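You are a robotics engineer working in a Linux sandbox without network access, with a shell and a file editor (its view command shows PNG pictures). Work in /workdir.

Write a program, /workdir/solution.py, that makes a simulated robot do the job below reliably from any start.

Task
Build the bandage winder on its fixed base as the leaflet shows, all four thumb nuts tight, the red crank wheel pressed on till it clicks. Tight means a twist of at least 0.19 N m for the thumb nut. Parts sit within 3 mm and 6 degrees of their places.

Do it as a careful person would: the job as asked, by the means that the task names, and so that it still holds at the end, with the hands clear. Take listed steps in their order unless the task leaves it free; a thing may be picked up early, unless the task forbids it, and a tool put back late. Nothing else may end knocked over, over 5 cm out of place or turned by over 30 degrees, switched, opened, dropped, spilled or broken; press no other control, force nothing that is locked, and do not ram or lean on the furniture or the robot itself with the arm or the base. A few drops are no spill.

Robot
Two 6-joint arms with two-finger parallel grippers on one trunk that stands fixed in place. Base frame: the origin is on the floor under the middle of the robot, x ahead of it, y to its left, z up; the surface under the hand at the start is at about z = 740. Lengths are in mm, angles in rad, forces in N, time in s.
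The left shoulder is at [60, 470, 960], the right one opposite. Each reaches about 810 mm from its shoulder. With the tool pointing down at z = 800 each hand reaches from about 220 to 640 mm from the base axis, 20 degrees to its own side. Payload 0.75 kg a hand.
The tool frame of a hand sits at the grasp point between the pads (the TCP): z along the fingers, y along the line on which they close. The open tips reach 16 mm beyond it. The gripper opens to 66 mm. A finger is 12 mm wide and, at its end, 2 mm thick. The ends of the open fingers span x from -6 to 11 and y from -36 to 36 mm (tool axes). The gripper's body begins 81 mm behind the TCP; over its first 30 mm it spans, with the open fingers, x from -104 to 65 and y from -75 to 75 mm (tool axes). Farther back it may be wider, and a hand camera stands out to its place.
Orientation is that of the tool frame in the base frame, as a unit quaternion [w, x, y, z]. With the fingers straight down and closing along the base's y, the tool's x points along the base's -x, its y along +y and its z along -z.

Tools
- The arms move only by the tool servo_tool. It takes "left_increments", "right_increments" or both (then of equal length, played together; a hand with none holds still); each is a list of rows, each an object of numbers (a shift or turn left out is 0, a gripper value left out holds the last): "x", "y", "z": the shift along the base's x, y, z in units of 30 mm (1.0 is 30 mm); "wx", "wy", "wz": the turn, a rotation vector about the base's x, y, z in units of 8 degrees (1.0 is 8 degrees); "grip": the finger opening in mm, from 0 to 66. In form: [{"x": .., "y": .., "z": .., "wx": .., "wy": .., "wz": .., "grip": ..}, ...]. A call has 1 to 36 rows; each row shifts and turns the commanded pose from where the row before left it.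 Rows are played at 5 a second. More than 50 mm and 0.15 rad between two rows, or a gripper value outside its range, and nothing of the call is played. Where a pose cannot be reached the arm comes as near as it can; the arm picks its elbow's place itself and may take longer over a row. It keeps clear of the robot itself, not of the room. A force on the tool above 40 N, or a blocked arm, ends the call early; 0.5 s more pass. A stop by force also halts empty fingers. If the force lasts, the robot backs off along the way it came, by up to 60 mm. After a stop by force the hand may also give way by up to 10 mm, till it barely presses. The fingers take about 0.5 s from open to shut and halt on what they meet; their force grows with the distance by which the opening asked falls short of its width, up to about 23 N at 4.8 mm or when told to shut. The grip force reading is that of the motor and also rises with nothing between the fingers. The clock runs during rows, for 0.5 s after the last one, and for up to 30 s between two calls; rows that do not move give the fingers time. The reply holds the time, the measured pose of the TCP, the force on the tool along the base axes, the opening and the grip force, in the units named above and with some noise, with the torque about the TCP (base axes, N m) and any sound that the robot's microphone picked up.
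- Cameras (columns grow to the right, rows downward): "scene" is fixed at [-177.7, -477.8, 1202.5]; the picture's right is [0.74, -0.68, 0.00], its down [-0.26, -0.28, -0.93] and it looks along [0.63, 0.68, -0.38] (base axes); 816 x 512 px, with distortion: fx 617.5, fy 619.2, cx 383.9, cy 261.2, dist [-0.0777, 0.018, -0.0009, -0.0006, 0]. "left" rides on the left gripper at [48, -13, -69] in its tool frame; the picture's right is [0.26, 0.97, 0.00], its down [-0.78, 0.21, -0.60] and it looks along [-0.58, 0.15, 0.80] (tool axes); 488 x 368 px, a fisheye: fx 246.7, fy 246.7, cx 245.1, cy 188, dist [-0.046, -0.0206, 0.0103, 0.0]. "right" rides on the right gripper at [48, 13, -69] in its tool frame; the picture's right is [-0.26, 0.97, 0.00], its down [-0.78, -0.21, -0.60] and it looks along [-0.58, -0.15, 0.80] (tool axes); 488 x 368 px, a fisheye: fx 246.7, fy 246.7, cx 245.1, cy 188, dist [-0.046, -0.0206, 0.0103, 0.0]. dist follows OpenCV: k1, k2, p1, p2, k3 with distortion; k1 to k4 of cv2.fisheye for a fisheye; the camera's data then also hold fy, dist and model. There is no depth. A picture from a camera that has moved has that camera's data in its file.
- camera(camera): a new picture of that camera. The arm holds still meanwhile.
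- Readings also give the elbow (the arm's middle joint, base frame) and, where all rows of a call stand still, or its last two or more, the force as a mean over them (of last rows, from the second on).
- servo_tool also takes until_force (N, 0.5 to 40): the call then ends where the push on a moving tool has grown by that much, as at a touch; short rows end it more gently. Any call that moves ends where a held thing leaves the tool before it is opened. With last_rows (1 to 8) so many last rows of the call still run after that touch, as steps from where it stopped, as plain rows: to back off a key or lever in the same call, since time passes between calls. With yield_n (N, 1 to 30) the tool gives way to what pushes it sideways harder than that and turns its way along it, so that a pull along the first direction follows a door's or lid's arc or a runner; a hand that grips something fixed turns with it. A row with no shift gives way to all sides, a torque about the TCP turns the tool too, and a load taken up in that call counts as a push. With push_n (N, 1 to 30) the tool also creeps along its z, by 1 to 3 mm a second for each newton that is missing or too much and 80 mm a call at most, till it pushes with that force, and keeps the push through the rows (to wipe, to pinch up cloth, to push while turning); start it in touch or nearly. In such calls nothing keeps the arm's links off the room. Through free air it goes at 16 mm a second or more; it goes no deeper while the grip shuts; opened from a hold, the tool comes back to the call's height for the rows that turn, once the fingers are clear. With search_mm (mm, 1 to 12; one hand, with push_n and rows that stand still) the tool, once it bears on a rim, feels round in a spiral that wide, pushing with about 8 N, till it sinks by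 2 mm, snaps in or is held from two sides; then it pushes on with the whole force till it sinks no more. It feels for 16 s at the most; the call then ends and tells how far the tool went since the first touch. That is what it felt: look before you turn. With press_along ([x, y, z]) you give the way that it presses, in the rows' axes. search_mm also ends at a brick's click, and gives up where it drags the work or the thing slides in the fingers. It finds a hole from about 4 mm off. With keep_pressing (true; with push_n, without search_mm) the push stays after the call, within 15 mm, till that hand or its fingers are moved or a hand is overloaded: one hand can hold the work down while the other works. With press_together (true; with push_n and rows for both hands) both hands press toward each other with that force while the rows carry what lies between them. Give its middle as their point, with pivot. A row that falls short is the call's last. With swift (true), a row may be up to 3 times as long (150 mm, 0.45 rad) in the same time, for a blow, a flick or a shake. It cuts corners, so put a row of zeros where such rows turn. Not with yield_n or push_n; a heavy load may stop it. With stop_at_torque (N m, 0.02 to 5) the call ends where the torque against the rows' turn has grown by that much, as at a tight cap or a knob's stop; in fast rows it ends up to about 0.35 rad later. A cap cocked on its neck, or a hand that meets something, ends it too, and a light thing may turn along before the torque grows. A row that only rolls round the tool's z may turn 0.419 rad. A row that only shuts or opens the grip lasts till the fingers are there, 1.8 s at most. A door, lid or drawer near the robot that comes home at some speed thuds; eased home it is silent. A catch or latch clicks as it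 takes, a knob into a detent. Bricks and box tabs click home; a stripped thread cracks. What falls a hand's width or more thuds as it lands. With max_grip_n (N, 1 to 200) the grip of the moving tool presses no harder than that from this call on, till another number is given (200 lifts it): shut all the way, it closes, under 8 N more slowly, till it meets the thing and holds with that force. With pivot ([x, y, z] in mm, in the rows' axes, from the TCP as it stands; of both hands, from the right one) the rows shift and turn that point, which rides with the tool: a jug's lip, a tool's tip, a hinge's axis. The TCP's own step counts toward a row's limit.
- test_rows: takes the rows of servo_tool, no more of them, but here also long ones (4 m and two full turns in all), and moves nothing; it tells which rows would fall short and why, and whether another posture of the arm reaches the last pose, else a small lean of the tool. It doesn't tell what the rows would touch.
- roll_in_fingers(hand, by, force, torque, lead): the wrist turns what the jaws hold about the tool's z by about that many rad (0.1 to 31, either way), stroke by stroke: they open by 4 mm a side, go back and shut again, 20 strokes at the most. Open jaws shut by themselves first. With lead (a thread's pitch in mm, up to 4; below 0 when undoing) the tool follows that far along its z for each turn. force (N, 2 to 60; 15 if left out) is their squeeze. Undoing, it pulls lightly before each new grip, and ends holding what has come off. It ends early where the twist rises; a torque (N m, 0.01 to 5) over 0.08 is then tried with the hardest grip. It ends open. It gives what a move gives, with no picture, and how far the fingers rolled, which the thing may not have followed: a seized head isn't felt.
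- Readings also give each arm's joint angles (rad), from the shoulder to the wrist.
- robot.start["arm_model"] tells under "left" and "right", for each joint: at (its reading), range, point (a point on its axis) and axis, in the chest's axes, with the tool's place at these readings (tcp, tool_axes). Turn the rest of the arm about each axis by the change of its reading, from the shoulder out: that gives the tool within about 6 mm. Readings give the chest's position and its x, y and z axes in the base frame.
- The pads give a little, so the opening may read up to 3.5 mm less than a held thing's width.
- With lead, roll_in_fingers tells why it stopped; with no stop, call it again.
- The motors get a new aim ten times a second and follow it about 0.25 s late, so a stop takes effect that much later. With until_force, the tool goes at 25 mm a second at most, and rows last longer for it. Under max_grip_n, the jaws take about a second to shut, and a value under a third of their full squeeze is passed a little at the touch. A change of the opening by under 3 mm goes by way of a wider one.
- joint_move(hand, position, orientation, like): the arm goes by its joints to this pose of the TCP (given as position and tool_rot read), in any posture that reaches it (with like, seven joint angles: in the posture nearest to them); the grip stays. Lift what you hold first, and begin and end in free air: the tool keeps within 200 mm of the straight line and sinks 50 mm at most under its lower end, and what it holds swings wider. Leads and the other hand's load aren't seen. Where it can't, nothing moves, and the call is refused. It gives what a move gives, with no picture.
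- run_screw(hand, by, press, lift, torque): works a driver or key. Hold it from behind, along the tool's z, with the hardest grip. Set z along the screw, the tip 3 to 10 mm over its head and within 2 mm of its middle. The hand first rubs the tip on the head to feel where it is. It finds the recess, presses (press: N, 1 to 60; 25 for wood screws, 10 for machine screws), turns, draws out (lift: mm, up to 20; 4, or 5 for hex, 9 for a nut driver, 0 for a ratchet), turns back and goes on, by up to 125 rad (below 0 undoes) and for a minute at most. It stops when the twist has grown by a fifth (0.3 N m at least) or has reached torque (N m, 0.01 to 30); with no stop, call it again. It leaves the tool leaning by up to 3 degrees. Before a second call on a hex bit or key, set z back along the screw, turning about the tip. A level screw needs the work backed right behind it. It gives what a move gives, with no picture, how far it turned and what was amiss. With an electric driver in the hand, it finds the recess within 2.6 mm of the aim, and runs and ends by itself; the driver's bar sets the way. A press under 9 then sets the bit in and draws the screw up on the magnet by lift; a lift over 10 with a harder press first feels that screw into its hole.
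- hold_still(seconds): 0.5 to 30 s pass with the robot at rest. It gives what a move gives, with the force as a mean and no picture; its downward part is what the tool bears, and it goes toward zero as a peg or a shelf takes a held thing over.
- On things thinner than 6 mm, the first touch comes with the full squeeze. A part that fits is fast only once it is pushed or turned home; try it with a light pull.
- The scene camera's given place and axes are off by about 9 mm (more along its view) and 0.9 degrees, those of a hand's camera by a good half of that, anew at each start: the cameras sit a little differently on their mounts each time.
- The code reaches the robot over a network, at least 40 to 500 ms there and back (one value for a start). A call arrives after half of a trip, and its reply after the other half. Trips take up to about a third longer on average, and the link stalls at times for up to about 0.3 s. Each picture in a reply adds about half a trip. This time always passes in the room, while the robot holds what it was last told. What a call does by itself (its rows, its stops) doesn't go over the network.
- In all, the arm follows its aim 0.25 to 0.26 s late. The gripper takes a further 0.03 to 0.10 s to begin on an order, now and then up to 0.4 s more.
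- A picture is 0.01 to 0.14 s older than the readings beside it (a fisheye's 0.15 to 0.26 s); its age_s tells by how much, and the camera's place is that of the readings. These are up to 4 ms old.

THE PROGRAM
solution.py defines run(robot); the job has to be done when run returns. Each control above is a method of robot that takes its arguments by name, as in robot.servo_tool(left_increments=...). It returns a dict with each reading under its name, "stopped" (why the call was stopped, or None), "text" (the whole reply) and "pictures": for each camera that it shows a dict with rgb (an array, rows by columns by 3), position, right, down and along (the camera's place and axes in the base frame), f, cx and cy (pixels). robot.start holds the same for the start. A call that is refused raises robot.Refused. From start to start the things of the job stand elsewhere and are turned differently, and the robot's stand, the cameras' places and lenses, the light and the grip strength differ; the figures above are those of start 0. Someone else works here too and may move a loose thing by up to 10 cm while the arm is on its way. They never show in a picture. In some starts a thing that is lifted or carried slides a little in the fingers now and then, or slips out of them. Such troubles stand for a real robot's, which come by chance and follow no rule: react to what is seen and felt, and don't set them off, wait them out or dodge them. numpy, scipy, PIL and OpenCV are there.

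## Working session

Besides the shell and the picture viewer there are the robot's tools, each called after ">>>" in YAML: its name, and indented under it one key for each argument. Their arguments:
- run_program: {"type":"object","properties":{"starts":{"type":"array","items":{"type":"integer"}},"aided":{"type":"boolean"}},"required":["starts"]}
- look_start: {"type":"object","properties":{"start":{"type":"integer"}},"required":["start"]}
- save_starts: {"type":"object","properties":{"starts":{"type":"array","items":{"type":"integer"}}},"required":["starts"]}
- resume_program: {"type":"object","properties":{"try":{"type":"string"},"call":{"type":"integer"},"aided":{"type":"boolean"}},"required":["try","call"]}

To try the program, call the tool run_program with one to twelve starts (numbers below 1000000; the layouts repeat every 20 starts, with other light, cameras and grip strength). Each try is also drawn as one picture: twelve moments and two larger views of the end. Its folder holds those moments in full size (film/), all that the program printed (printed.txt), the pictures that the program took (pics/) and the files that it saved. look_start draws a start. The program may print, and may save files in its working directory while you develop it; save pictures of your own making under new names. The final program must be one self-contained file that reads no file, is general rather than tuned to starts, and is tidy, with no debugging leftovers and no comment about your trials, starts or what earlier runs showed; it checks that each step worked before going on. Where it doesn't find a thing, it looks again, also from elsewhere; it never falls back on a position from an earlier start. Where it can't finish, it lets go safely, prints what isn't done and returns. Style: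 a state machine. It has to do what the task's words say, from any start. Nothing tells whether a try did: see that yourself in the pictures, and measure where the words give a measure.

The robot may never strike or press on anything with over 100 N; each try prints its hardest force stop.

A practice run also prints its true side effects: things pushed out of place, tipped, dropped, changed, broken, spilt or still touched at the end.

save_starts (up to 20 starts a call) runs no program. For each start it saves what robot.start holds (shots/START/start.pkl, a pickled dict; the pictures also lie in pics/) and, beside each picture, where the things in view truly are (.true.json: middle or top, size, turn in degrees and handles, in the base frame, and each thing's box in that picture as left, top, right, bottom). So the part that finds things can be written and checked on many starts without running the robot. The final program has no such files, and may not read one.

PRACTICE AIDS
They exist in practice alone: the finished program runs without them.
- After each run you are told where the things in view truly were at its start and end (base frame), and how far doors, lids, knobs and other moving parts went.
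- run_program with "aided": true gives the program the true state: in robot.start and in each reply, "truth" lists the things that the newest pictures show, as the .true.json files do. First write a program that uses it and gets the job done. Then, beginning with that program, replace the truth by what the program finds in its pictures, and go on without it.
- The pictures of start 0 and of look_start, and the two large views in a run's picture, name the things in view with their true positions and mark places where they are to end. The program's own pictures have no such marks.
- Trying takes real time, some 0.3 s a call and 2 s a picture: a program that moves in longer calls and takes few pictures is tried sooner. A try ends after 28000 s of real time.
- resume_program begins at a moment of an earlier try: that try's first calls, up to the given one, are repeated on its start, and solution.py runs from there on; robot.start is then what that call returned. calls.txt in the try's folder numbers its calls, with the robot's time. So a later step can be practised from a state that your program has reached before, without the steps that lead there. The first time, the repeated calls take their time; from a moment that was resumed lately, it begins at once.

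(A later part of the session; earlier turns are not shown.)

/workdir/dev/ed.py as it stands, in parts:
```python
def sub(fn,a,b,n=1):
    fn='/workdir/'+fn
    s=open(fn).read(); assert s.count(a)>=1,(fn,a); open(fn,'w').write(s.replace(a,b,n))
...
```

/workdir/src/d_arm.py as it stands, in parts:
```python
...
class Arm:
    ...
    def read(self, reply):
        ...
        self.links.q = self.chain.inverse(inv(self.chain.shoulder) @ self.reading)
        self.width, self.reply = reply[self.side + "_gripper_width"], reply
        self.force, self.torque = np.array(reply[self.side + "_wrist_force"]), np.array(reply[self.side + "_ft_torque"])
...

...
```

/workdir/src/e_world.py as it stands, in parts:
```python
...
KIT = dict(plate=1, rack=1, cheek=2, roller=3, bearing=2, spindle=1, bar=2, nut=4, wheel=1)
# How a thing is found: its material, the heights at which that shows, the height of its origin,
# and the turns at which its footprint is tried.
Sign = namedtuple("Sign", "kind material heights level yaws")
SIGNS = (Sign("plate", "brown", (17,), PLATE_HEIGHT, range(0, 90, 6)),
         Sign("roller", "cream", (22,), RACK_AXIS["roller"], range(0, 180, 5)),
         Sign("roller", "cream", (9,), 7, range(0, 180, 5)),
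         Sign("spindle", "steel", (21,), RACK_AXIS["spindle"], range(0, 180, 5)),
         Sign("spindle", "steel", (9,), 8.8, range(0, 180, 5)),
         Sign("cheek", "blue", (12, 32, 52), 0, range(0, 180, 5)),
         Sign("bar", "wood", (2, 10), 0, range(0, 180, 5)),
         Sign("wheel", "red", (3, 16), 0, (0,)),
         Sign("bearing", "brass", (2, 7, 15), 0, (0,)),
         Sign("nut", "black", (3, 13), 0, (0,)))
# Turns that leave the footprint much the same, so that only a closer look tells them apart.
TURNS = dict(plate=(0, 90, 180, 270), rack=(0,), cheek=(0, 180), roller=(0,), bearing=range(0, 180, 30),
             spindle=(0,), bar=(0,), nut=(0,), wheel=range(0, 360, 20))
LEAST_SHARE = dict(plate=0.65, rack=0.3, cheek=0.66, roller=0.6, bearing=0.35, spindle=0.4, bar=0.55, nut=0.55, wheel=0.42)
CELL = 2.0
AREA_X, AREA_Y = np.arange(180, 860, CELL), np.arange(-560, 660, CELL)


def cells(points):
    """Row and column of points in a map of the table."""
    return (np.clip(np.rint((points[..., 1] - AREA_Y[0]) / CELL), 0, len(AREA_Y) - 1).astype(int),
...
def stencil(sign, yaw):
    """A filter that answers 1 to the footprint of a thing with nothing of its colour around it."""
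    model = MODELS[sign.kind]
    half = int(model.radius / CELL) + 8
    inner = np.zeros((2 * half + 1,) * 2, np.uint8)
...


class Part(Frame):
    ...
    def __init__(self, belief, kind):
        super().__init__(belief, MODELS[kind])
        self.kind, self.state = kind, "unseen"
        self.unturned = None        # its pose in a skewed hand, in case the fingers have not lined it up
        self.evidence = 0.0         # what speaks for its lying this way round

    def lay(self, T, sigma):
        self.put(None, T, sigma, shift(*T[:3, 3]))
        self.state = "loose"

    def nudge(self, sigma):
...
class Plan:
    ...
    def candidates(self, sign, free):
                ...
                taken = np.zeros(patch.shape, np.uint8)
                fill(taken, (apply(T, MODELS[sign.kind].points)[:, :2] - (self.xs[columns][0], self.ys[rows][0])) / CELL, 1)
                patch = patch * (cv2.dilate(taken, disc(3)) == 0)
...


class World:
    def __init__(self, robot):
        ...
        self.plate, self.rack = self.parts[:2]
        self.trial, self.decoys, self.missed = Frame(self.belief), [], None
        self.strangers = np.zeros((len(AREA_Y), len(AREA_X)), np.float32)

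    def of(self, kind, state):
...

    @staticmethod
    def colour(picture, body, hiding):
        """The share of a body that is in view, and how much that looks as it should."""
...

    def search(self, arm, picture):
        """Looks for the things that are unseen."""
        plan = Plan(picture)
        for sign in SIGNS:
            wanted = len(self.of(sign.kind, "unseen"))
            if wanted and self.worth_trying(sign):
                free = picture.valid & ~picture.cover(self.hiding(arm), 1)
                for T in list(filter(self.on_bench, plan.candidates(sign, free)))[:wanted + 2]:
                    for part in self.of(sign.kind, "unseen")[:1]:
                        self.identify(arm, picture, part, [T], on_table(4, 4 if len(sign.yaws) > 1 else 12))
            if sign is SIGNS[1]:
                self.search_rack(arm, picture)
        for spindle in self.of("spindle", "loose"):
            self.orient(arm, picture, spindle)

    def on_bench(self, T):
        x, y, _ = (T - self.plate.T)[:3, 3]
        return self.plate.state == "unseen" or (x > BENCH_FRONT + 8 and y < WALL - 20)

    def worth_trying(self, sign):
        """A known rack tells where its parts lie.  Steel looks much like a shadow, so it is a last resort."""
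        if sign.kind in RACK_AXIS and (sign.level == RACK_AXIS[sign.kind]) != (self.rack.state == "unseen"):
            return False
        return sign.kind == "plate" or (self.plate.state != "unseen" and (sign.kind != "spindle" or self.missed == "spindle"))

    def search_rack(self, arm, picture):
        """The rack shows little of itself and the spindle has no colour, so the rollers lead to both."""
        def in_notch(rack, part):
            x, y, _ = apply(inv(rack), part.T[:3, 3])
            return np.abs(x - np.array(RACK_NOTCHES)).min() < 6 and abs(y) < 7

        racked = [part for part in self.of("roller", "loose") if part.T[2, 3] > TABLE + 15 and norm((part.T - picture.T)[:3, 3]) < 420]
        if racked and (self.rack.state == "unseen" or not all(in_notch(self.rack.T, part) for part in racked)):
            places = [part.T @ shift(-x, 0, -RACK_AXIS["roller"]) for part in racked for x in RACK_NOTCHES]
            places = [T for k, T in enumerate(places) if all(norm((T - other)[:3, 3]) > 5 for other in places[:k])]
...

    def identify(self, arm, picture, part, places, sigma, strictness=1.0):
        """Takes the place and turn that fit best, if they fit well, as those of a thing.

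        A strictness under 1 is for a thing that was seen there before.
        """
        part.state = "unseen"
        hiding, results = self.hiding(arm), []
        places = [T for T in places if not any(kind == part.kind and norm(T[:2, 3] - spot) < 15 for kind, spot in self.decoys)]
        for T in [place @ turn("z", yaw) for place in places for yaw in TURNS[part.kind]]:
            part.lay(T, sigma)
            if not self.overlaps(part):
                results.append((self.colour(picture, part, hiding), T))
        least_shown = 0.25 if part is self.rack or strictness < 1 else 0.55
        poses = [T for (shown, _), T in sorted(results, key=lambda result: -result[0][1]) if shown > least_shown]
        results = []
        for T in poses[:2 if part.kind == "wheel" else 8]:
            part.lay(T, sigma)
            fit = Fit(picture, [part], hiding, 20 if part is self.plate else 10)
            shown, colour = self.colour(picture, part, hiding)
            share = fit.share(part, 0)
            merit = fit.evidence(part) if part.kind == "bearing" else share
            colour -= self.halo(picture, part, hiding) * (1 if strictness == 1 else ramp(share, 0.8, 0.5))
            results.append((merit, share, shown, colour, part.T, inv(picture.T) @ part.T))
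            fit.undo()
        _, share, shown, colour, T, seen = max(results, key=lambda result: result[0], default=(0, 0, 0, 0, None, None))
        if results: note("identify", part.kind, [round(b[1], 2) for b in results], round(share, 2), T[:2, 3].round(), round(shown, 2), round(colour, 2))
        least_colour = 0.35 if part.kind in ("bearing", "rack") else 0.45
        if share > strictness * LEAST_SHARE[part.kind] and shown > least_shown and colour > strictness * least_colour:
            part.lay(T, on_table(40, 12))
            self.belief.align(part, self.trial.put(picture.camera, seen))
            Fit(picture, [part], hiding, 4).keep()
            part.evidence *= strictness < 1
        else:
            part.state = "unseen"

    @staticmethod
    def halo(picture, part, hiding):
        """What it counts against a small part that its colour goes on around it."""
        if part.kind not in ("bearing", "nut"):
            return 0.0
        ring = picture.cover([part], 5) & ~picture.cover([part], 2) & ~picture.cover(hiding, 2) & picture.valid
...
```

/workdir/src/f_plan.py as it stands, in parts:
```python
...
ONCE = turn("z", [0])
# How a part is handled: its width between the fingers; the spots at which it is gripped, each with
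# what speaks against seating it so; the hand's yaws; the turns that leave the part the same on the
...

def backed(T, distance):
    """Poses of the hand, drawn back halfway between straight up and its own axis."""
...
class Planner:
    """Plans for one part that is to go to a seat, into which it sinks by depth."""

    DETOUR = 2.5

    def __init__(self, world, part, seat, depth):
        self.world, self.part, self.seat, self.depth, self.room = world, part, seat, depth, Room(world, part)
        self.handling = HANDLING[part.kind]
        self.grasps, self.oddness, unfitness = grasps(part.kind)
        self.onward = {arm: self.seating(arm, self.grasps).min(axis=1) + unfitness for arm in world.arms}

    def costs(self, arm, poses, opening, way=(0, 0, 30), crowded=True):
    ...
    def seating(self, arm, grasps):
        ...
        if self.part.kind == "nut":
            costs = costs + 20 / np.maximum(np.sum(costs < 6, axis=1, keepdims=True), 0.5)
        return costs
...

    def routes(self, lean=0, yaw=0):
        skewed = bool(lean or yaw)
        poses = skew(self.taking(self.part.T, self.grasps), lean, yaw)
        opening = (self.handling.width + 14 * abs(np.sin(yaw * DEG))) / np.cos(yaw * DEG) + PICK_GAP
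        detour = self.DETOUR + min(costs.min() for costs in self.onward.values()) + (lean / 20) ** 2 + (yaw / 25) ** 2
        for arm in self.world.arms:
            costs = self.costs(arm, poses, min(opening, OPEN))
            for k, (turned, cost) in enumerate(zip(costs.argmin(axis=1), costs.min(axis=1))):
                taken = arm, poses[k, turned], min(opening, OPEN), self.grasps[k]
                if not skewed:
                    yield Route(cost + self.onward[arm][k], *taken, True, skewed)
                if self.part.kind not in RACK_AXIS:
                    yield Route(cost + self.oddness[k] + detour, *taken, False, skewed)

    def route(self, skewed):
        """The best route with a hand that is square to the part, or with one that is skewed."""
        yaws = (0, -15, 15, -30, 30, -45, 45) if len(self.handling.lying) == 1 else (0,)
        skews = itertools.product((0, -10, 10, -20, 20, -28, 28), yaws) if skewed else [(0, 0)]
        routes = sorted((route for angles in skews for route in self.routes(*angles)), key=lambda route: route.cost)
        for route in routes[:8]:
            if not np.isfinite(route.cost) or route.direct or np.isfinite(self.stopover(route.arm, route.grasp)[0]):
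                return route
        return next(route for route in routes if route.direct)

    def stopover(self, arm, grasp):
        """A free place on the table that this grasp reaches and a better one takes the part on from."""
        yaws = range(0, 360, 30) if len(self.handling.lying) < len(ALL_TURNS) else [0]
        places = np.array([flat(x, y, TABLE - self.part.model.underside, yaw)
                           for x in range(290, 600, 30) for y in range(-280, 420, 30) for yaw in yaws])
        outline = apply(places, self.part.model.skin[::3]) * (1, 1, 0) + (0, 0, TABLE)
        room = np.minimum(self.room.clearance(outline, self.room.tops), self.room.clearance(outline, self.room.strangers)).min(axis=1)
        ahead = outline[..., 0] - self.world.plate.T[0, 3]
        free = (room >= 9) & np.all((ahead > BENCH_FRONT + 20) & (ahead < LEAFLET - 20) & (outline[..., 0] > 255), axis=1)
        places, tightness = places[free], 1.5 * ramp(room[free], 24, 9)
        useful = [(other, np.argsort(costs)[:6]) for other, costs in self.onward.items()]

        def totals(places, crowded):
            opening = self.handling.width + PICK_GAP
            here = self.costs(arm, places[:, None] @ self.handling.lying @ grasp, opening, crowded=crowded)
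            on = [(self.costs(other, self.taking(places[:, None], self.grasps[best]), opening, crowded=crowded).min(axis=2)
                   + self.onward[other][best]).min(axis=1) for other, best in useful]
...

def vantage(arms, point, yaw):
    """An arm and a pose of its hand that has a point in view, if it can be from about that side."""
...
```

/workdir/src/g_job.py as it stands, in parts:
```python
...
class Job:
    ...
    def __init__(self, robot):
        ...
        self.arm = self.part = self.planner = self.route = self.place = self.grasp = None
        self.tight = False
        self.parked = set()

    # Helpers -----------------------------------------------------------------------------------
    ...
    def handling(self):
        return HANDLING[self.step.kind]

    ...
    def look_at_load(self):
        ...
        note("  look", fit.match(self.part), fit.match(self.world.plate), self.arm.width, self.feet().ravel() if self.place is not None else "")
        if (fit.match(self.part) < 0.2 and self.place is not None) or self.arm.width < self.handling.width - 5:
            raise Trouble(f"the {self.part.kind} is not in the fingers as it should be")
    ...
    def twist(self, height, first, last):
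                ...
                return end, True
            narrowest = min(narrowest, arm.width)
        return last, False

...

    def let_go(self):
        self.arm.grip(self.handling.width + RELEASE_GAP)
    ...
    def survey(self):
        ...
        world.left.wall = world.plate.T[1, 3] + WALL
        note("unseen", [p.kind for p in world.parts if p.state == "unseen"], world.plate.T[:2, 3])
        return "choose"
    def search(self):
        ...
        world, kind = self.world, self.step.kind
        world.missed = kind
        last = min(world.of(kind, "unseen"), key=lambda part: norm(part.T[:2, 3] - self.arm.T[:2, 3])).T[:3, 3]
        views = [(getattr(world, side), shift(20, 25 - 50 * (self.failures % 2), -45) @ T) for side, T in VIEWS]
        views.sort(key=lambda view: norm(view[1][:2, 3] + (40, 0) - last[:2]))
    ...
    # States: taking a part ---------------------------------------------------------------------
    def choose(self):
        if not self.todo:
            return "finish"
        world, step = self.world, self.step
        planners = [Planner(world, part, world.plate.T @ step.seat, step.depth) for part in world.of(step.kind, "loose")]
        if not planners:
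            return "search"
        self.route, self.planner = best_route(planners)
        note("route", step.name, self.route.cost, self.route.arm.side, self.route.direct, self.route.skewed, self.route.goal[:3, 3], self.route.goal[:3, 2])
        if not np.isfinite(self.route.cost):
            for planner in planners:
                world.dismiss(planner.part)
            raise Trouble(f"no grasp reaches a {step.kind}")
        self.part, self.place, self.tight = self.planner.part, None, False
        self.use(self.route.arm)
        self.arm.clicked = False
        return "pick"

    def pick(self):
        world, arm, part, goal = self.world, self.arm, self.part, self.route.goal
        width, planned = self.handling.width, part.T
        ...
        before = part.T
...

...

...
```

```bash
cd /workdir && cat > tmp/e2.py <<'EOF'
exec(open('/workdir/dev/ed.py').read())
# ---- models
s=open('/workdir/'+B).read()
s+='''

def laid(model, T):
    """The turn T with the shift that lays the turned model on the level, its middle over the origin."""
    return shift(*-apply(T, model.middle)[:2], -apply(T, model.points)[:, 2].min()) @ T


def tipped(model, T):
    return Model(*[Solid(apply(laid(model, T), solid.points), MATERIALS[solid.material]) for solid in model.solids])


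# How parts may lie after a fall.  The first word is the kind of part, and an upright one's lie is its kind.
FALLS = {"cheek on its right": turn("x", 90), "cheek on its left": turn("x", -90), "bar on its side": turn("x", 90),
         "bearing on its side": turn("x", 90), "bearing on its end": turn("y", 90), "bearing upside down": turn("y", 180),
         "nut on its side": turn("x", 90), "wheel on its rim": turn("y", 90), "wheel upside down": turn("y", 214)}
MODELS.update({lie: tipped(MODELS[lie.split()[0]], T) for lie, T in FALLS.items()})
'''
open('/workdir/'+B,'w').write(s)

# ---- world
cut(E,'# How a thing is found','LEAST_SHARE','''# How a thing is found: its material, the heights at which that shows, the height of its origin,
# and the turns at which its footprint is tried.
Sign = namedtuple("Sign", "lie material heights level yaws")
SIGNS = (Sign("plate", "brown", (17,), PLATE_HEIGHT, range(0, 90, 6)),
         Sign("roller", "cream", (22,), RACK_AXIS["roller"], range(0, 180, 5)),
         Sign("roller", "cream", (9,), 7, range(0, 180, 5)),
         Sign("spindle", "steel", (21,), RACK_AXIS["spindle"], range(0, 180, 5)),
         Sign("spindle", "steel", (9,), 8.8, range(0, 180, 5)),
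         Sign("cheek on its left", "blue", (5, 16), 0, range(0, 180, 5)),
         Sign("cheek", "blue", (12, 32, 52), 0, range(0, 180, 5)),
         Sign("bar", "wood", (2, 10), 0, range(0, 180, 5)),
         Sign("wheel", "red", (3, 16), 0, (0,)),
         Sign("wheel on its rim", "red", (12, 40), 0, range(0, 360, 20)),
         Sign("bearing", "brass", (2, 7, 15), 0, (0,)),
         Sign("nut", "black", (3, 13), 0, (0,)))
# Turns that leave the footprint much the same, so that only a closer look tells them apart.
TURNS = {**dict.fromkeys(("rack", "roller", "spindle", "bar", "bar on its side", "nut"), (0,)),
         **dict.fromkeys(("cheek", "cheek on its right", "cheek on its left"), (0, 180)),
         **dict.fromkeys(("bearing", "bearing upside down", "nut on its side"), range(0, 180, 30)),
         **dict.fromkeys(("bearing on its side", "bearing on its end"), range(0, 360, 30)),
         **dict.fromkeys(("wheel", "wheel on its rim", "wheel upside down"), range(0, 360, 20)),
         "plate": (0, 90, 180, 270)}
''')
sub(E,"    model = MODELS[sign.kind]\n","    model = MODELS[sign.lie]\n")
sub(E,"MODELS[sign.kind].points","MODELS[sign.lie].points")
sub(E,'''        super().__init__(belief, MODELS[kind])
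        self.kind, self.state = kind, "unseen"
''','''        super().__init__(belief, MODELS[kind])
        self.kind, self.lie, self.state = kind, kind, "unseen"
''')
sub(E,'''    def lay(self, T, sigma):
        self.put(None, T, sigma, shift(*T[:3, 3]))
        self.state = "loose"
''','''    def lay(self, T, sigma, lie=None):
        self.put(None, T, sigma, shift(*T[:3, 3]))
        self.state, self.lie = "loose", lie or self.lie
        self.model = MODELS[self.lie]
''')
sub(E,'''        self.trial, self.decoys, self.missed = Frame(self.belief), [], None
''','''        self.trial, self.decoys, self.missed = Frame(self.belief), [], None
        self.upset = set()      # kinds of parts of which one may have fallen
''')
cut(E,'    def search(self, arm, picture):','    def search_rack','''    def search(self, arm, picture):
        """Looks for the things that are unseen."""
        plan = Plan(picture)
        for sign in SIGNS:
            kind = sign.lie.split()[0]
            wanted = len(self.of(kind, "unseen"))
            if wanted and self.worth_trying(sign, kind):
                free = picture.valid & ~picture.cover(self.hiding(arm), 1)
                for T in list(filter(self.on_bench, plan.candidates(sign, free)))[:wanted + 2]:
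                    for part in self.of(kind, "unseen")[:1]:
                        self.identify(arm, picture, part, [T], on_table(4, 4 if len(sign.yaws) > 30 else 12))
            if sign is SIGNS[1]:
                self.search_rack(arm, picture)
        for spindle in self.of("spindle", "loose"):
            self.orient(arm, picture, spindle)

    def on_bench(self, T):
        x, y, _ = (T - self.plate.T)[:3, 3]
        return self.plate.state == "unseen" or (x > BENCH_FRONT + 8 and y < WALL - 20)

    def behind_plate(self, T):
        """Whether poses lie where the finished winder stands in the hands' way."""
        x, y = np.moveaxis((T - self.plate.T)[..., :2, 3], -1, 0)
        return (x > 95) & (np.abs(y) < 125)

    def worth_trying(self, sign, kind):
        """A known rack tells where its parts lie.  Steel looks much like a shadow, so it is a last resort."""
        usual = sign.lie == kind and (kind not in RACK_AXIS or (sign.level == RACK_AXIS[kind]) == (self.rack.state == "unseen"))
        if kind == "spindle":
            return usual and self.missed == kind
        return kind == "plate" or (self.plate.state != "unseen" and (usual or kind in self.upset))

''')
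sub(E,'''        if racked and (self.rack.state == "unseen" or not all(in_notch(self.rack.T, part) for part in racked)):
''','''        if racked and (self.rack.state == "unseen" or not ("roller" in self.upset or all(in_notch(self.rack.T, part) for part in racked))):
''')
cut(E,'    def identify(self','    @staticmethod\n    def halo','''    def identify(self, arm, picture, part, places, sigma, strictness=1.0):
        """Takes the place, lie and turn that fit best, if they fit well, as those of a thing.

        A strictness under 1 is for a thing that was seen there before.
        """
        part.state, upset = "unseen", part.kind in self.upset
        places = [T for T in places if not any(kind == part.kind and norm(T[:2, 3] - spot) < 15 for kind, spot in self.decoys)]
        lies = [part.kind] + [lie for lie in FALLS if upset and lie.startswith(part.kind)]
        propped = sigmas((0, 0, 5), (4, 4, 0)) * (upset and part.model.radius > 70)     # it may rest on other things
        sightings = [sighting for lie in lies for sighting in self.sightings(arm, picture, part, lie, places, sigma + propped, strictness)]
        bests = [max(own, key=lambda sighting: sighting.merit) for _, own in itertools.groupby(sightings, lambda sighting: sighting.lie)]
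        best = max(bests, key=lambda sighting: sighting.evidence, default=None)
        if best: note("identify", part.kind, [(b.lie[len(part.kind):], round(b.evidence), round(b.share, 2)) for b in bests], best.T[:3, 3].round(), best.sound)
        if best and best.sound:
            part.lay(best.T, on_table(40, 12) + propped, best.lie)
            self.belief.align(part, self.trial.put(picture.camera, best.seen))
            Fit(picture, [part], self.hiding(arm), 4).keep()
            part.evidence *= strictness < 1
        else:
            part.state = "unseen"

    def sightings(self, arm, picture, part, lie, places, sigma, strictness):
        """Fits a thing that lies in a certain way, from the turns at these places that have its colour best."""
        hiding, starts = [body for body in self.hiding(arm) if body is not part], []
        least_shown = 0.25 if part is self.rack or strictness < 1 else 0.55
        least_colour = 0.35 if part.kind in ("bearing", "rack") else 0.45
        for T in [place @ turn("z", yaw) for place in places for yaw in TURNS[lie]]:
            part.lay(T, sigma, lie)
            shown, colour = self.colour(picture, part, hiding)
            if shown > least_shown and not self.overlaps(part):
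                starts.append((colour, T))
        for _, T in sorted(starts, key=lambda start: -start[0])[:2 if lie == "wheel" else 8]:
            part.lay(T, sigma, lie)
            fit = Fit(picture, [part], hiding, 20 if part is self.plate else 10)
            shown, colour = self.colour(picture, part, hiding)
            share, evidence, T = fit.share(part, 1 - strictness), fit.evidence(part), part.T
            colour -= self.halo(picture, part, hiding) * (1 if strictness == 1 else ramp(share, 0.8, 0.5))
            sound = share > strictness * LEAST_SHARE[part.kind] and shown > least_shown and colour > strictness * least_colour
            if max(TURNS[lie]) < 180 and abs(wrap(heading(T) - heading(places[0]))) > 90 and len(places) == 1:
                T = T @ HALF_TURNS[1]
            sighting = Sighting(lie, evidence if part.kind == "bearing" else share, evidence, share, sound, T, inv(picture.T) @ T)
            fit.undo()
            yield sighting

''')
sub(E,'CELL = 2.0\n','Sighting = namedtuple("Sighting", "lie merit evidence share sound T seen")\nCELL = 2.0\n')

# ---- planner
cut(F,'# How a part is handled','def backed','''# A grip: the width between the fingers; the spots that they take, each with what speaks against seating
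# the part so; and the hand's yaws.
Grip = namedtuple("Grip", "width spots yaws")
# How a part is handled: its grips, of which only the first brings it on; the turns that leave it the same
# on the table and in its seat, or for a fallen part those that set it up; and the points that go into the seat.
Handling = namedtuple("Handling", "grips lying seated feet", defaults=[None])
ALONG, ACROSS = (0, 180), (90, 270)
HOLES, JOURNALS, MIDDLE = [(a * STUD_PLACE, 0, 0) for a in BOTH], [(0, a * STUD_PLACE, 0) for a in BOTH], [(0, 0, 0)]
BAR_SPOTS = [(0, 0)] + [(a * x, cost) for x, cost in ((20, 0.3), (42, 2), (66, 9)) for a in BOTH]
FLAT_CHEEK = Grip(55.8, [(x, 0, 9.5, 0) for x in (-64, -36, 15, 64)], ALONG)
HANDLING = {
    "cheek": Handling([Grip(15.8, [(-12, 0, 44, 0), (15, 0, 44, 0.3), (-36, 0, 44, 1.5), (-64, 0, 44, 9), (64, 0, 44, 9)], ALONG)],
                      ONCE, ONCE, HOLES),
    "roller": Handling([Grip(13.8, [(0, 0, 1, 0), (0, -20, 1, 0.3), (0, 20, 1, 0.3)], ACROSS)],
                       ROLLS, np.vstack([half @ ROLLS for half in HALF_TURNS]), JOURNALS),
    "bearing": Handling([Grip(22.8, [(0, 0, 10, 0), (-7, 0, 13, 0.8), (7, 0, 13, 0.8)], ALONG),
                         Grip(31.8, [(0, a * 10, 11, 0) for a in BOTH], ACROSS)], ONCE, HALF_TURNS, [(a * 11, 0, 0) for a in BOTH]),
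    "spindle": Handling([Grip(14.6, [(0, -5, 1, 0), (0, -25, 1, 0.3), (0, 15, 1, 0.3)], ACROSS)], ROLLS, ROLLS, JOURNALS),
    "bar": Handling([Grip(15.8, [(x, 0, 9.5, cost) for x, cost in BAR_SPOTS], ALONG)], ONCE, HALF_TURNS, HOLES),
    "nut": Handling([Grip(24.6, [(0, 0, 11, 0)], (0,))], ALL_TURNS, ALL_TURNS, MIDDLE),
    "wheel": Handling([Grip(51.8, [(0, 0, 11, 0)], (0,))], ALL_TURNS, ALL_TURNS, MIDDLE),
    "cheek on its right": Handling([Grip(34.3, [(65.75, -20, 9.5, 0)], ACROSS), FLAT_CHEEK], ONCE, turn("x", [-90])),
    "cheek on its left": Handling([Grip(34.3, [(65.75, 20, 9.5, 0)], ACROSS), FLAT_CHEEK], ONCE, turn("x", [90])),
    "bar on its side": Handling([Grip(11.85, [(x, 0, 13, cost) for x, cost in BAR_SPOTS], ALONG)], ONCE, turn("x", [-48, 48])),
    "bearing on its side": Handling([Grip(31.8, [(0, -1, 18, 0)], ACROSS)], ONCE, turn("x", [-90])),
    "bearing on its end": Handling([Grip(22.8, [(1, 0, 19, 0)], ALONG)], ONCE, turn("y", [-90])),
    "bearing upside down": Handling([Grip(22.8, [(0, 0, 10, 0)], ALONG)], ONCE, turn("y", [-90, 90])),
    "nut on its side": Handling([Grip(24.6, [(0, -3, 15, 0)], ACROSS)], HALF_TURNS, turn("x", [-90])),
    "wheel on its rim": Handling([Grip(51.8, [(-11, 0, 26, 0)], ALONG)], ONCE, turn("y", [-90])),
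    "wheel upside down": Handling([Grip(51.8, [(7, 0, 22.4, 0)], ALONG)], ONCE, turn("y", [90]))}
PICK_GAP, RELEASE_GAP = 14.0, 8.0       # by so much the fingers open wider than the part
# goal is the hand's pose to take a part with, and span the opening at which the fingers meet it; grasp is
# that pose in the part's axes, and width the opening, once they have lined it up; direct tells whether
# the part goes straight to its seat or, if it has fallen, is set up.
Route = namedtuple("Route", "cost arm goal span grasp width direct skewed")


@functools.cache
def grasps(lie):
    """Poses of the hand in the axes of a part, its widths there, and what speaks against taking it and seating it so."""
    found = []
    for spare, grip in enumerate(HANDLING[lie].grips):
        for (*spot, cost), yaw, tilt in itertools.product(grip.spots, grip.yaws, TILTS):
            found.append((flat(*spot, yaw) @ turn("y", -tilt) @ DOWN @ shift(*-PAD), grip.width,
                          (tilt / 40) ** 2 + 0.1 * cost + 2 * spare, np.inf if spare else (tilt / 40) ** 2 + cost))
    return [np.array(column) for column in zip(*found)]


def longest_run(flags):
    """The longest run of true flags in each row, which is taken as a ring."""
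    run = longest = np.zeros(len(flags))
    for column in np.tile(flags, 2).T:
        run = (run + 1) * column
        longest = np.maximum(longest, run)
    return np.minimum(longest, flags.shape[1])


''')
sub(F,'''        self.handling = HANDLING[part.kind]
        self.grasps, self.oddness, unfitness = grasps(part.kind)
        self.onward = {arm: self.seating(arm, self.grasps).min(axis=1) + unfitness for arm in world.arms}
''','''        self.handling = HANDLING[part.lie]
        self.grasps, self.widths, self.oddness, unfitness = grasps(part.lie)
        self.width = self.widths[0]
        if part.lie in FALLS:
            steep = (self.handling.seated @ self.grasps[:, None])[..., 2, 2].min(axis=1) < -np.cos(50 * DEG)
            self.onward = dict.fromkeys(world.arms, np.where(steep, unfitness, np.inf))
        else:
            self.onward = {arm: self.seating(arm, self.grasps).min(axis=1) + unfitness for arm in world.arms}
''')
sub(F,'self.handling.width','self.width',9)
sub(F,"costs = costs + 20 / np.maximum(np.sum(costs < 6, axis=1, keepdims=True), 0.5)","costs = costs + 16 / np.maximum(longest_run(costs < 6), 0.5)[:, None]")
cut(F,'    def routes(self','def vantage','''    def routes(self, lean=0, yaw=0):
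        """A leaning hand has one finger higher than the other, which may pass over a low part."""
        skewed = bool(lean or yaw)
        poses = skew(self.taking(self.part.T, self.grasps), lean, yaw)
        spans = (self.widths + 14 * abs(np.sin(yaw * DEG))) / np.cos(yaw * DEG)
        bites = self.part.model.solids[0].points[:, 2].max() - self.part.model.underside - spans * abs(np.sin(lean * DEG))
        detours = (self.DETOUR + min(costs.min() for costs in self.onward.values()) + self.oddness + (lean / 20) ** 2 + (yaw / 30) ** 2
                   + np.where(spans < OPEN - 8, 10 * ramp(bites, 6, 0) ** 2, np.inf))
        for arm in self.world.arms:
            costs = self.costs(arm, poses, min(spans[0] + PICK_GAP, OPEN))
            for k, (turned, cost) in enumerate(zip(costs.argmin(axis=1), costs.min(axis=1))):
                taken = arm, poses[k, turned], spans[k], self.grasps[k], self.widths[k]
                if not skewed:
                    yield Route(cost + self.onward[arm][k], *taken, True, skewed)
                if self.part.kind not in RACK_AXIS:
                    yield Route(cost + detours[k], *taken, False, skewed)

    def route(self, skewed):
        """The best route with a hand that is square to the part, or with one that is skewed."""
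        yaws = (0, -15, 15, -30, 30, -45, 45, -58, 58) if len(self.handling.lying) == 1 else (0,)
        skews = itertools.product((0, -8, 8, -15, 15, -21, 21, -28, 28), yaws) if skewed else [(0, 0)]
        routes = sorted((route for angles in skews for route in self.routes(*angles)), key=lambda route: route.cost)
        for route in routes[:8]:
            if not np.isfinite(route.cost) or route.direct or np.isfinite(self.stopover(route.arm, route.grasp)[0]):
                return route
        return next(route for route in routes if route.direct)

    def stopover(self, arm, grasp, setting_up=False):
        """A free place on the table that this grasp reaches and a better one takes the part on from."""
        model, world = self.part.model, self.world
        turns = np.array([laid(model, T) for T in self.handling.seated]) if setting_up else self.handling.lying
        places = np.array([flat(x, y, TABLE - model.underside, yaw) for x in range(290, 600, 30) for y in range(-280, 420, 30)
                           for yaw in (range(0, 360, 30) if len(turns) < len(ALL_TURNS) else [0])])
        outline = apply(places, model.skin[::3]) * (1, 1, 0) + (0, 0, TABLE)
        room = np.minimum(self.room.clearance(outline, self.room.tops), self.room.clearance(outline, self.room.strangers)).min(axis=1)
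        ahead = outline[..., 0] - world.plate.T[0, 3]
        free = (room >= 9) & np.all((ahead > BENCH_FRONT + 20) & (ahead < LEAFLET - 20) & (outline[..., 0] > 255), axis=1)
        places, tightness = places[free], 1.5 * ramp(room[free], 24, 9) + 5 * world.behind_plate(places[free])
        useful = [(other, np.argsort(costs)[:6]) for other, costs in self.onward.items()]

        def totals(places, crowded):
            opening = self.width + PICK_GAP
            here = self.costs(arm, places[:, None] @ turns @ grasp, opening, crowded=crowded)
            if setting_up:
                return here + np.minimum(arm.strain(places @ shift(z=50) @ DOWN), arm.strain(places @ shift(z=50) @ DOWN @ HALF_TURNS[1]))[:, None]
            on = [(self.costs(other, self.taking(places[:, None], self.grasps[best]), opening, crowded=crowded).min(axis=2)
                   + self.onward[other][best]).min(axis=1) for other, best in useful]
            return here + np.min(on, axis=0)[:, None]

        likely = np.argsort(totals(places, False).min(axis=1) + tightness + np.arange(len(places)) * 0.013 % 0.1)[:30]
        costs = totals(places[likely], True) + tightness[likely, None]
        place, turned = np.unravel_index(costs.argmin(), costs.shape)
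        return costs[place, turned], places[likely[place]] @ turns[turned]


''')
EOF
python tmp/e2.py && grep -n "handling.width\|route.opening\|self.handling" src/g_job.py
```

```text
72:        return apply(inv(self.world.plate.T @ self.place) @ self.part.T, self.handling.feet) - self.handling.feet
77:        if (fit.match(self.part) < 0.2 and self.place is not None) or self.arm.width < self.handling.width - 5:
126:        arm.travel(backed(part.T @ grasp, 35), grip=self.handling.width + PICK_GAP)
132:        self.arm.grip(self.handling.width + RELEASE_GAP)
188:        width, planned = self.handling.width, part.T
189:        arm.travel(backed(goal, 70), grip=self.route.opening)
199:        symmetric = len(self.handling.lying) == len(ALL_TURNS)
213:        if not width - 4.5 < arm.width < (self.route.opening - 1 if self.route.skewed else width + 1.5):
219:        part.unturned = slip @ inv(relative) if self.route.skewed and len(self.handling.lying) == 1 else None
246:        self.place = step.seat @ self.handling.seated[costs.argmin()]
337:            if abs(arm.width - self.handling.width + 1) > 3:
352:            arm.follow(self.round_stud(height + 0.5, yaw, first), 2, self.handling.width + PICK_GAP)
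413:        if abs(arm.width - self.handling.width + 1.5) > 3:
424:        if arm.load and arm.width > self.handling.width - 5:
434:        arm.grip(max(arm.width + 6, self.handling.width + RELEASE_GAP))
```

```bash
cd /workdir && cat > tmp/e3.py <<'EOF'
exec(open('/workdir/dev/ed.py').read())
sub(F,"self.part.model.solids[0].points[:, 2].max() - self.part.model.underside - spans","np.percentile(self.part.model.skin[:, 2], 84) - self.part.model.underside - spans")
sub(G,'''        self.tight = False
        self.parked = set()
''','''        self.tight = False
        self.parked, self.to_fetch = set(), []
''')
sub(G,"return HANDLING[self.step.kind]","return HANDLING[self.part.lie]")
sub(G,"self.arm.grip(self.handling.width + RELEASE_GAP)","self.arm.grip(max(self.arm.width, self.route.width) + RELEASE_GAP)")
sub(G,"self.handling.width","self.route.width",20)
sub(G,'''        note("unseen", [p.kind''','''        self.to_fetch = [part for kind in ("bearing", "bar", "nut", "wheel") for part in world.of(kind, "loose") if world.behind_plate(part.T)]
        note("unseen", [p.kind''')
sub(G,'''        world.missed = kind
''','''        world.missed = kind
        world.upset.add(kind)
''')
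cut(G,'    def choose(self):','    def pick','''    def choose(self):
        if not self.todo:
            return "finish"
        if self.to_fetch:
            return "fetch"
        world, step = self.world, self.step
        planners = [Planner(world, part, step) for part in world.of(step.kind, "loose")]
        if not planners:
            return "search"
        route, planner = best_route(planners)
        if not np.isfinite(route.cost):
            for planner in planners:
                world.dismiss(planner.part)
            raise Trouble(f"no grasp reaches a {step.kind}")
        return self.set_out(route, planner)

    def fetch(self):
        """Brings a part round from behind the plate while the winder is not yet in the way."""
        part = self.to_fetch.pop()
        route, planner = best_route([Planner(self.world, part, next(step for step in STEPS if step.kind == part.kind))])
        return self.set_out(route._replace(direct=False), planner) if part.state == "loose" and np.isfinite(route.cost) else "choose"

''')
sub(G,'''    def let_go(self):''','''    def set_out(self, route, planner):
        note("route", planner.part.lie, route.cost, route.arm.side, route.direct, route.skewed, route.goal[:3, 3], route.goal[:3, 2], np.arcsin(route.goal[2, 1]) / DEG, route.span)
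        self.route, self.planner, self.part, self.place, self.tight = route, planner, planner.part, None, False
        self.use(route.arm)
        self.arm.clicked = False
        return "pick"

    def let_go(self):''')
cut(G,'    def pick(self):','    # States: putting a part in','''    def pick(self):
        """Looks at the part from two heights on the way down, and takes it if it has stayed in its place."""
        world, arm, part, route = self.world, self.arm, self.part, self.route
        planned, lie, opening = part.T, part.lie, min(route.span + PICK_GAP, OPEN)
        arm.travel(backed(route.goal, 70), grip=opening)
        picture = world.look(arm, search=False).picture
        before = part.T
        if not world.in_rack(part):
            world.identify(arm, picture, part, [flat(*before[:3, 3], heading(before))], on_table(3, 6), max(0.7 - 0.1 * self.failures, 0.3))
        if part.state != "loose":
            world.dismiss(part.put(None, before))
        world.search(arm, picture)
        change = gap(planned, part.T)
        note("  seen", part.state, part.lie, change / sigmas(1, 1))
        symmetric = len(self.handling.lying) == len(ALL_TURNS)
        if part.state != "loose" or part.lie != lie or norm(change[:3]) > 12 or (norm(change[3:]) > 15 * DEG and not symmetric):
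            raise Trouble(f"the {part.kind} is not where it was")
        relative = inv(part.T) @ shift(*change[:3]) @ route.goal if symmetric else inv(planned) @ route.goal
        rise = shift(z=opening / 2 * abs(route.goal[2, 1]))        # of a leaning hand, whose lower finger must clear the table
        arm.move(rise @ backed(part.T @ relative, 24), 15)
        fit = world.look(arm, search=False)
        note("  near", fit.match(part), gap(arm.T, backed(part.T @ relative, 24)) / sigmas(1, 1))
        if part.state != "loose" or (fit.match(part) < 0.3 and not world.in_rack(part)):
            raise Trouble(f"the {part.kind} is not where it was")
        arm.move(backed(part.T @ relative, 7 + 0.5 * rise[2, 3]), 8)
        arm.push(arm.line(part.T @ relative, 4))
        if rise[2, 3] > 1:
            arm.grip(route.span + 5)
            arm.press(shift(z=-1) @ part.T @ relative, 4)
        note("  at", gap(arm.T, part.T @ relative) / sigmas(1, 1))
        arm.grip(0)
        note("  width", arm.width, arm.reply[arm.side + "_grip_force"])
        if not route.width - 4.5 < arm.width < (opening - 1 if route.skewed else route.width + 1.5):
            part.state = "unseen"
            world.upset.add(part.kind)
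            raise Trouble(f"the fingers missed the {part.kind}")
        slip = inv(shift(*PAD)) @ inv(arm.T) @ part.T @ relative @ shift(*PAD)
        slip = shift(*PAD) @ twist(gap(np.eye(4), slip) * (1, 0, 1, 0, 1, 0)) @ shift(*-PAD)
        part.hold(arm, slip @ inv(relative if lie == "wheel" else route.grasp))
        part.unturned = slip @ inv(relative) if route.skewed and not symmetric else None
        world.unsettle(part)
        arm.move(shift(z=30) @ arm.T, 8)
        return "carry" if route.direct and lie not in FALLS else "stop_over"

    def stop_over(self):
        """Puts the part down where a better grasp can take it; a fallen one is set up if the grasp allows."""
        arm, part = self.arm, self.part
        setting_up = self.route.direct and part.lie in FALLS
        self.place, self.failures = None, self.failures + 1
        cost, place = self.planner.stopover(arm, inv(part.local), setting_up)
        note("stopover", cost, place[:3, 3], heading(place), setting_up)
        arm.travel(shift(z=25) @ place @ inv(part.local))
        self.look_at_load()
        arm.move(shift(z=7) @ place @ inv(part.local), 8)
        arm.press(shift(z=-1.5) @ place @ inv(part.local), 4)
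        note("  down", gap(part.T, place) / sigmas(1, 1))
        self.let_go()
        part.put_down(on_table(2, 2))
        if setting_up:
            part.state = "unseen"
        arm.move(backed(arm.T, 50))
        self.world.look(arm)
        return "choose"

''')
sub(F,'''    """Plans for one part that is to go to a seat, into which it sinks by depth."""
''','''    """Plans for the part that a step of the job takes."""
''')
sub(F,'''    def __init__(self, world, part, seat, depth):
        self.world, self.part, self.seat, self.depth, self.room = world, part, seat, depth, Room(world, part)
''','''    def __init__(self, world, part, step):
        self.world, self.part, self.room = world, part, Room(world, part)
        self.seat, self.depth = world.plate.T @ step.seat, step.depth
''')
sub(G,'''            narrowest = min(narrowest, arm.width)
''','''            if norm((apply(arm.T, PAD) - self.planner.seat[:3, 3])[:2]) > 5:
                return end, False
            narrowest = min(narrowest, arm.width)
''')
sub(G,'''        world, arm, part, seat = self.world, self.arm, self.part, self.step.seat
        self.grasp = self.planner.grasps[self.planner.onward[arm].argmin()]
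''','''        world, part, seat, onward = self.world, self.part, self.step.seat, self.planner.onward
        arm = min(onward, key=lambda arm: onward[arm].min() - (arm is self.arm))
        self.use(arm)
        self.grasp = self.planner.grasps[onward[arm].argmin()]
''')
sub(G,"> 2.2 and not self.failures:","> 2.2 and self.failures < 2:")
sub(G,'''            part.state, arm.load, self.place = "unseen", None, None
''','''            part.state, arm.load, self.place = "unseen", None, None
            world.upset.add(part.kind)
''')
sub(G,'''            part.state, self.place = "unseen", None
''','''            part.state, self.place = "unseen", None
            world.upset.add(part.kind)
''')
EOF
python tmp/e3.py && sed -i 's/Planner(w,p,seat,st.depth)/Planner(w,p,st)/; s/r.opening/r.span/' tmp/w2.py && sed -i 's/Planner(w,p,w.plate.T@st.seat,st.depth)/Planner(w,p,st)/' tmp/w3.py && python - <<'EOF'
exec(open('/workdir/dev/tools.py').read())
for k,m in MODELS.items(): print(k, round(np.percentile(m.skin[:,2],84)-m.underside,1), m.points.min(0), m.points.max(0), round(m.radius))
EOF
export OMP_NUM_THREADS=1; (python tmp/w2.py 12 13 > tmp/w3a.txt &  python tmp/w2.py 14 8 > tmp/w3b.txt; wait); cat tmp/w3a.txt tmp/w3b.txt
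```

```text
plate 17.5 [-94.75 -99.75 -17.5 ] [94.75 99.75 77.  ] 145
rack 15.7 [-74.7 -74.8   0. ] [74.7 74.8 21.7] 106
cheek 48.6 [-82.9   -7.87   0.1 ] [82.9   7.87 56.  ] 88
bar 11.8 [-82.9  -7.9   0.1] [82.9   7.9  12.05] 83
bearing 17.7 [-15.9 -11.4   0.1] [15.9 11.4 19.2] 22
nut 15.8 [-12.22 -12.22   0.1 ] [12.22 12.22 15.85] 15
roller 12.6 [ -6.83 -76.9   -6.83] [ 6.83 76.9   6.83] 77
spindle 12.9 [  -8.71 -103.7    -8.71] [ 8.71 83.6   8.71] 94
wheel 18.9 [-25.79 -25.79   0.1 ] [25.79 25.79 44.  ] 34
cheek on its right 15.7 [-82.9  -27.95   0.  ] [82.9  27.95 15.74] 88
cheek on its left 15.7 [-82.9  -27.95   0.  ] [82.9  27.95 15.74] 88
bar on its side 15.8 [-82.9   -5.97   0.  ] [82.9   5.97 15.8 ] 83
bearing on its side 22.8 [-15.9   -9.55   0.  ] [15.9   9.55 22.8 ] 22
bearing on its end 26.9 [ -9.55 -11.4    0.  ] [ 9.55 11.4  31.8 ] 22
bearing upside down 19.1 [-15.9 -11.4   0. ] [15.9 11.4 19.1] 22
nut on its side 21.0 [-12.22  -7.88   0.  ] [12.22  7.88 24.45] 15
wheel on its rim 42.8 [-21.95 -25.79   0.  ] [21.95 25.79 51.58] 34
wheel upside down 33.0 [-30.8  -25.79   0.  ] [33.65 25.79 44.52] 36
12 89 ch r20:3.7>(0.5)>l10:0.4 | ch r28:5.8>(2.6)>r46:2.5 | ro l10:0.8 | ro l0:0.9 | ro l10:1.3 | be l20:0.7 | be l43:22.1SKEW(-28,32)>(7.7)>l46:7.5 | sp l28:1.5 | ba r0:3.5>(1.1)>l10:1.0 | ba r41:2.6 | nu r49:6.3 | nu r0:5.1>(2.7)>l27:2.6 | nu r27:2.2 | nu r0:3.5>(1.1)>l0:1.0 | wh l0:4.6>(2.2)>r35:2.1
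13 64 ch r0:2.8>(1.9)>l10:0.7 | ch r20:3.4>(0.9)>l20:0.8 | ro l0:0.5 | ro l0:0.8 | ro l0:0.9 | be l0:0.5 | be l27:1.0 | sp l16:0.9 | ba r0:3.4>(1.1)>l0:1.0 | ba r10:3.6>(1.2)>l20:1.0 | nu l34:2.7 | nu l10:1.5 | nu r27:2.5 | nu l39:9.9SKEW(-21,25)>(1.1)>l0:1.0 | wh l0:4.0>(1.7)>r28:1.5
14 72 ch r0:2.8>(0.8)>l10:0.6 | ch r10:3.3>(0.8)>l20:0.7 | ro l0:0.5 | ro l0:0.8 | ro l0:0.8 | be l0:0.5 | be l28:1.2 | sp l10:0.7 | ba r15:4.7SKEW(15,16)>(1.8)>l20:1.4 | ba r49:10.3SKEW(8,36)>(1.7)>l27:1.4 | nu l34:2.7 | nu l10:1.4 | nu r27:2.5 | nu r0:3.5>(1.1)>l0:1.0 | wh l0:4.0>(1.6)>r28:1.5
8 56 ch r10:3.0>(1.5)>l10:0.4 | ch r46:2.5 | ro l10:0.8 | ro l0:0.9 | ro l10:1.3 | be l20:0.8 | be l0:10.2>(7.6)>l46:7.5 | sp l28:1.6 | ba r0:3.5>(2.2)>l10:1.0 | ba l41:9.6SKEW(8,26)>(2.7)>l41:2.6 | nu l49:6.3 | nu l27:2.6 | nu l27:2.2 | nu r0:3.5>(1.1)>l0:1.0 | wh l27:5.1>(2.2)>r35:2.1
```

```bash
cd /workdir && cat > tmp/w4.py <<'EOF'
exec(open('/workdir/dev/tools.py').read())
def tl(T): return int(round(np.arccos(-T[2,2])/DEG))
for i in map(int,sys.argv[1:]):
    w=true_world(i)
    for p in [p for k in ("bearing","bar","nut","wheel") for p in w.of(k,'loose') if w.behind_plate(p.T)][::-1]:
        st=next(s for s in STEPS if s.kind==p.kind); t0=time.time()
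        r,pl=best_route([Planner(w,p,st)]); c2,P=pl.stopover(r.arm,r.grasp)
        print(i,p.kind,p.T[:2,3],f'{r.arm.side[0]}{tl(r.goal)}:{r.cost:.1f}'+(f' SKEW({np.arcsin(r.goal[2,1])/DEG:.0f},{r.span:.0f})' if r.skewed else ''),r.width,round(c2,1),P[:2,3],round(time.time()-t0),flush=True)
        p.lay(P,np.zeros(6))
EOF
export OMP_NUM_THREADS=1; (python tmp/w4.py 0 1 2 3 4 5 6 7 8 9 > tmp/w3a.txt &  python tmp/w4.py 10 11 12 13 14 15 16 17 18 19 > tmp/w3b.txt; wait); cat tmp/w3a.txt tmp/w3b.txt; cat tmp/mock.py | head -70
```

```text
7 nut [642. 146.] l34:3.3 24.6 2.7 [410. 260.] 6
7 bar [589.  -2.] r28:7.2 15.8 2.2 [320. -40.] 1
7 bearing [654. 206.] l27:2.7 22.8 0.5 [320. 200.] 1
8 bar [687. 126.] l41:7.4 SKEW(8,26) 15.8 0.8 [410. 110.] 4
12 bearing [687. 153.] l44:10.7 SKEW(-21,32) 31.8 0.7 [380. 320.] 4
13 nut [628.  80.] l40:4.8 24.6 2.7 [440. 350.] 6
15 bearing [645. 120.] l34:7.6 31.8 0.5 [350. 350.] 1
16 bar [577.  36.] l31:6.5 SKEW(15,26) 15.8 2.4 [380. 290.] 6
16 bearing [614. 150.] l27:1.1 22.8 0.5 [290. 320.] 1
17 nut [634. 172.] l27:3.3 24.6 2.7 [350. 230.] 4
18 nut [577.  41.] l34:3.8 24.6 2.8 [470. 410.] 4
19 bearing [611. 192.] l35:4.4 22.8 0.5 [440. 410.] 1
exec(open('/workdir/dev/tools.py').read())
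exec(open('/workdir/dev/base.py').read())
if os.environ.get('X'): exec(open('/workdir/dev/'+os.environ['X']+'.py').read())
dump_state=lambda *a: None; VERBOSE=len(sys.argv)>2
class Mock:
    def __init__(s,i):
        s.start=start_of(i); s.t=0; s.calls=0; s.w=dict(left=66,right=66); s.ch={k:Chain(s.start,k) for k in s.w}; s.C={}
        for k in s.w:
            w,x,y,z=s.start[k+'_tool_rot']; q=s.ch[k].inverse(inv(s.ch[k].shoulder)@pose(s.start[k+'_position'],Rotation.from_quat([x,y,z,w]).as_matrix()))
            s.C[k]=s.ch[k].forward(q+Arm.SAG*s.ch[k].weight(q))
        s.q={k:s.ch[k].inverse(s.C[k]) for k in s.w}
    def reply(s):
        o=dict(time=s.t,stopped=None,text='')
        for k in s.w:
            T=s.ch[k].shoulder@s.ch[k].forward(s.q[k]); x,y,z,w=Rotation.from_matrix(T[:3,:3]).as_quat()
            o.update({k+'_position':T[:3,3],k+'_tool_rot':[w,x,y,z],k+'_gripper_width':s.w[k],k+'_wrist_force':[0,0,0],k+'_ft_torque':[0,0,0],k+'_grip_force':20})
        return o
    def servo_tool(s,**k):
        side='left' if 'left_increments' in k else 'right'; s.calls+=1; s.t+=.8; ch=s.ch[side]
        for r in k[side+'_increments']:
            s.C[side]=moved(s.C[side],np.array([r.get(a,0) for a in ('x','y','z','wx','wy','wz')])*sigmas(30,8)); s.t+=.2
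            c=ch.inverse(s.C[side]); c=c-Arm.SAG*ch.weight(c); s.q[side]=np.clip(s.q[side],c-Arm.BAND,c+Arm.BAND)
            if 'grip' in r: s.w[side]=r['grip'] or job.handling.width-.5
        return s.reply()
i=int(sys.argv[1]); r=Mock(i); job=Job(r); w=job.world; tw=true_world(i)
for p,t in zip(w.parts,tw.parts):
    if t.state=='loose': p.lay(t.T,np.zeros(6))
looks=[0]
def look(self,arm,search=True): looks[0]+=1; return SimpleNamespace(share=lambda *a:1.0,match=lambda *a:1.0,picture=SimpleNamespace(T=arm.camera.T),outlines={})
World.look=look; World.identify=lambda *a:None; World.search=lambda *a:None; World.map_strangers=lambda *a:None
until=['finish']
print(drive(job,'survey',until),len(job.todo),'time',r.t,'calls',r.calls,'looks',looks)
if job.todo:
  for p in w.of(job.step.kind,'loose'): p.state='unseen'
  try: job.search()
  except Trouble as e: print(e)
  print(job.recover())
```

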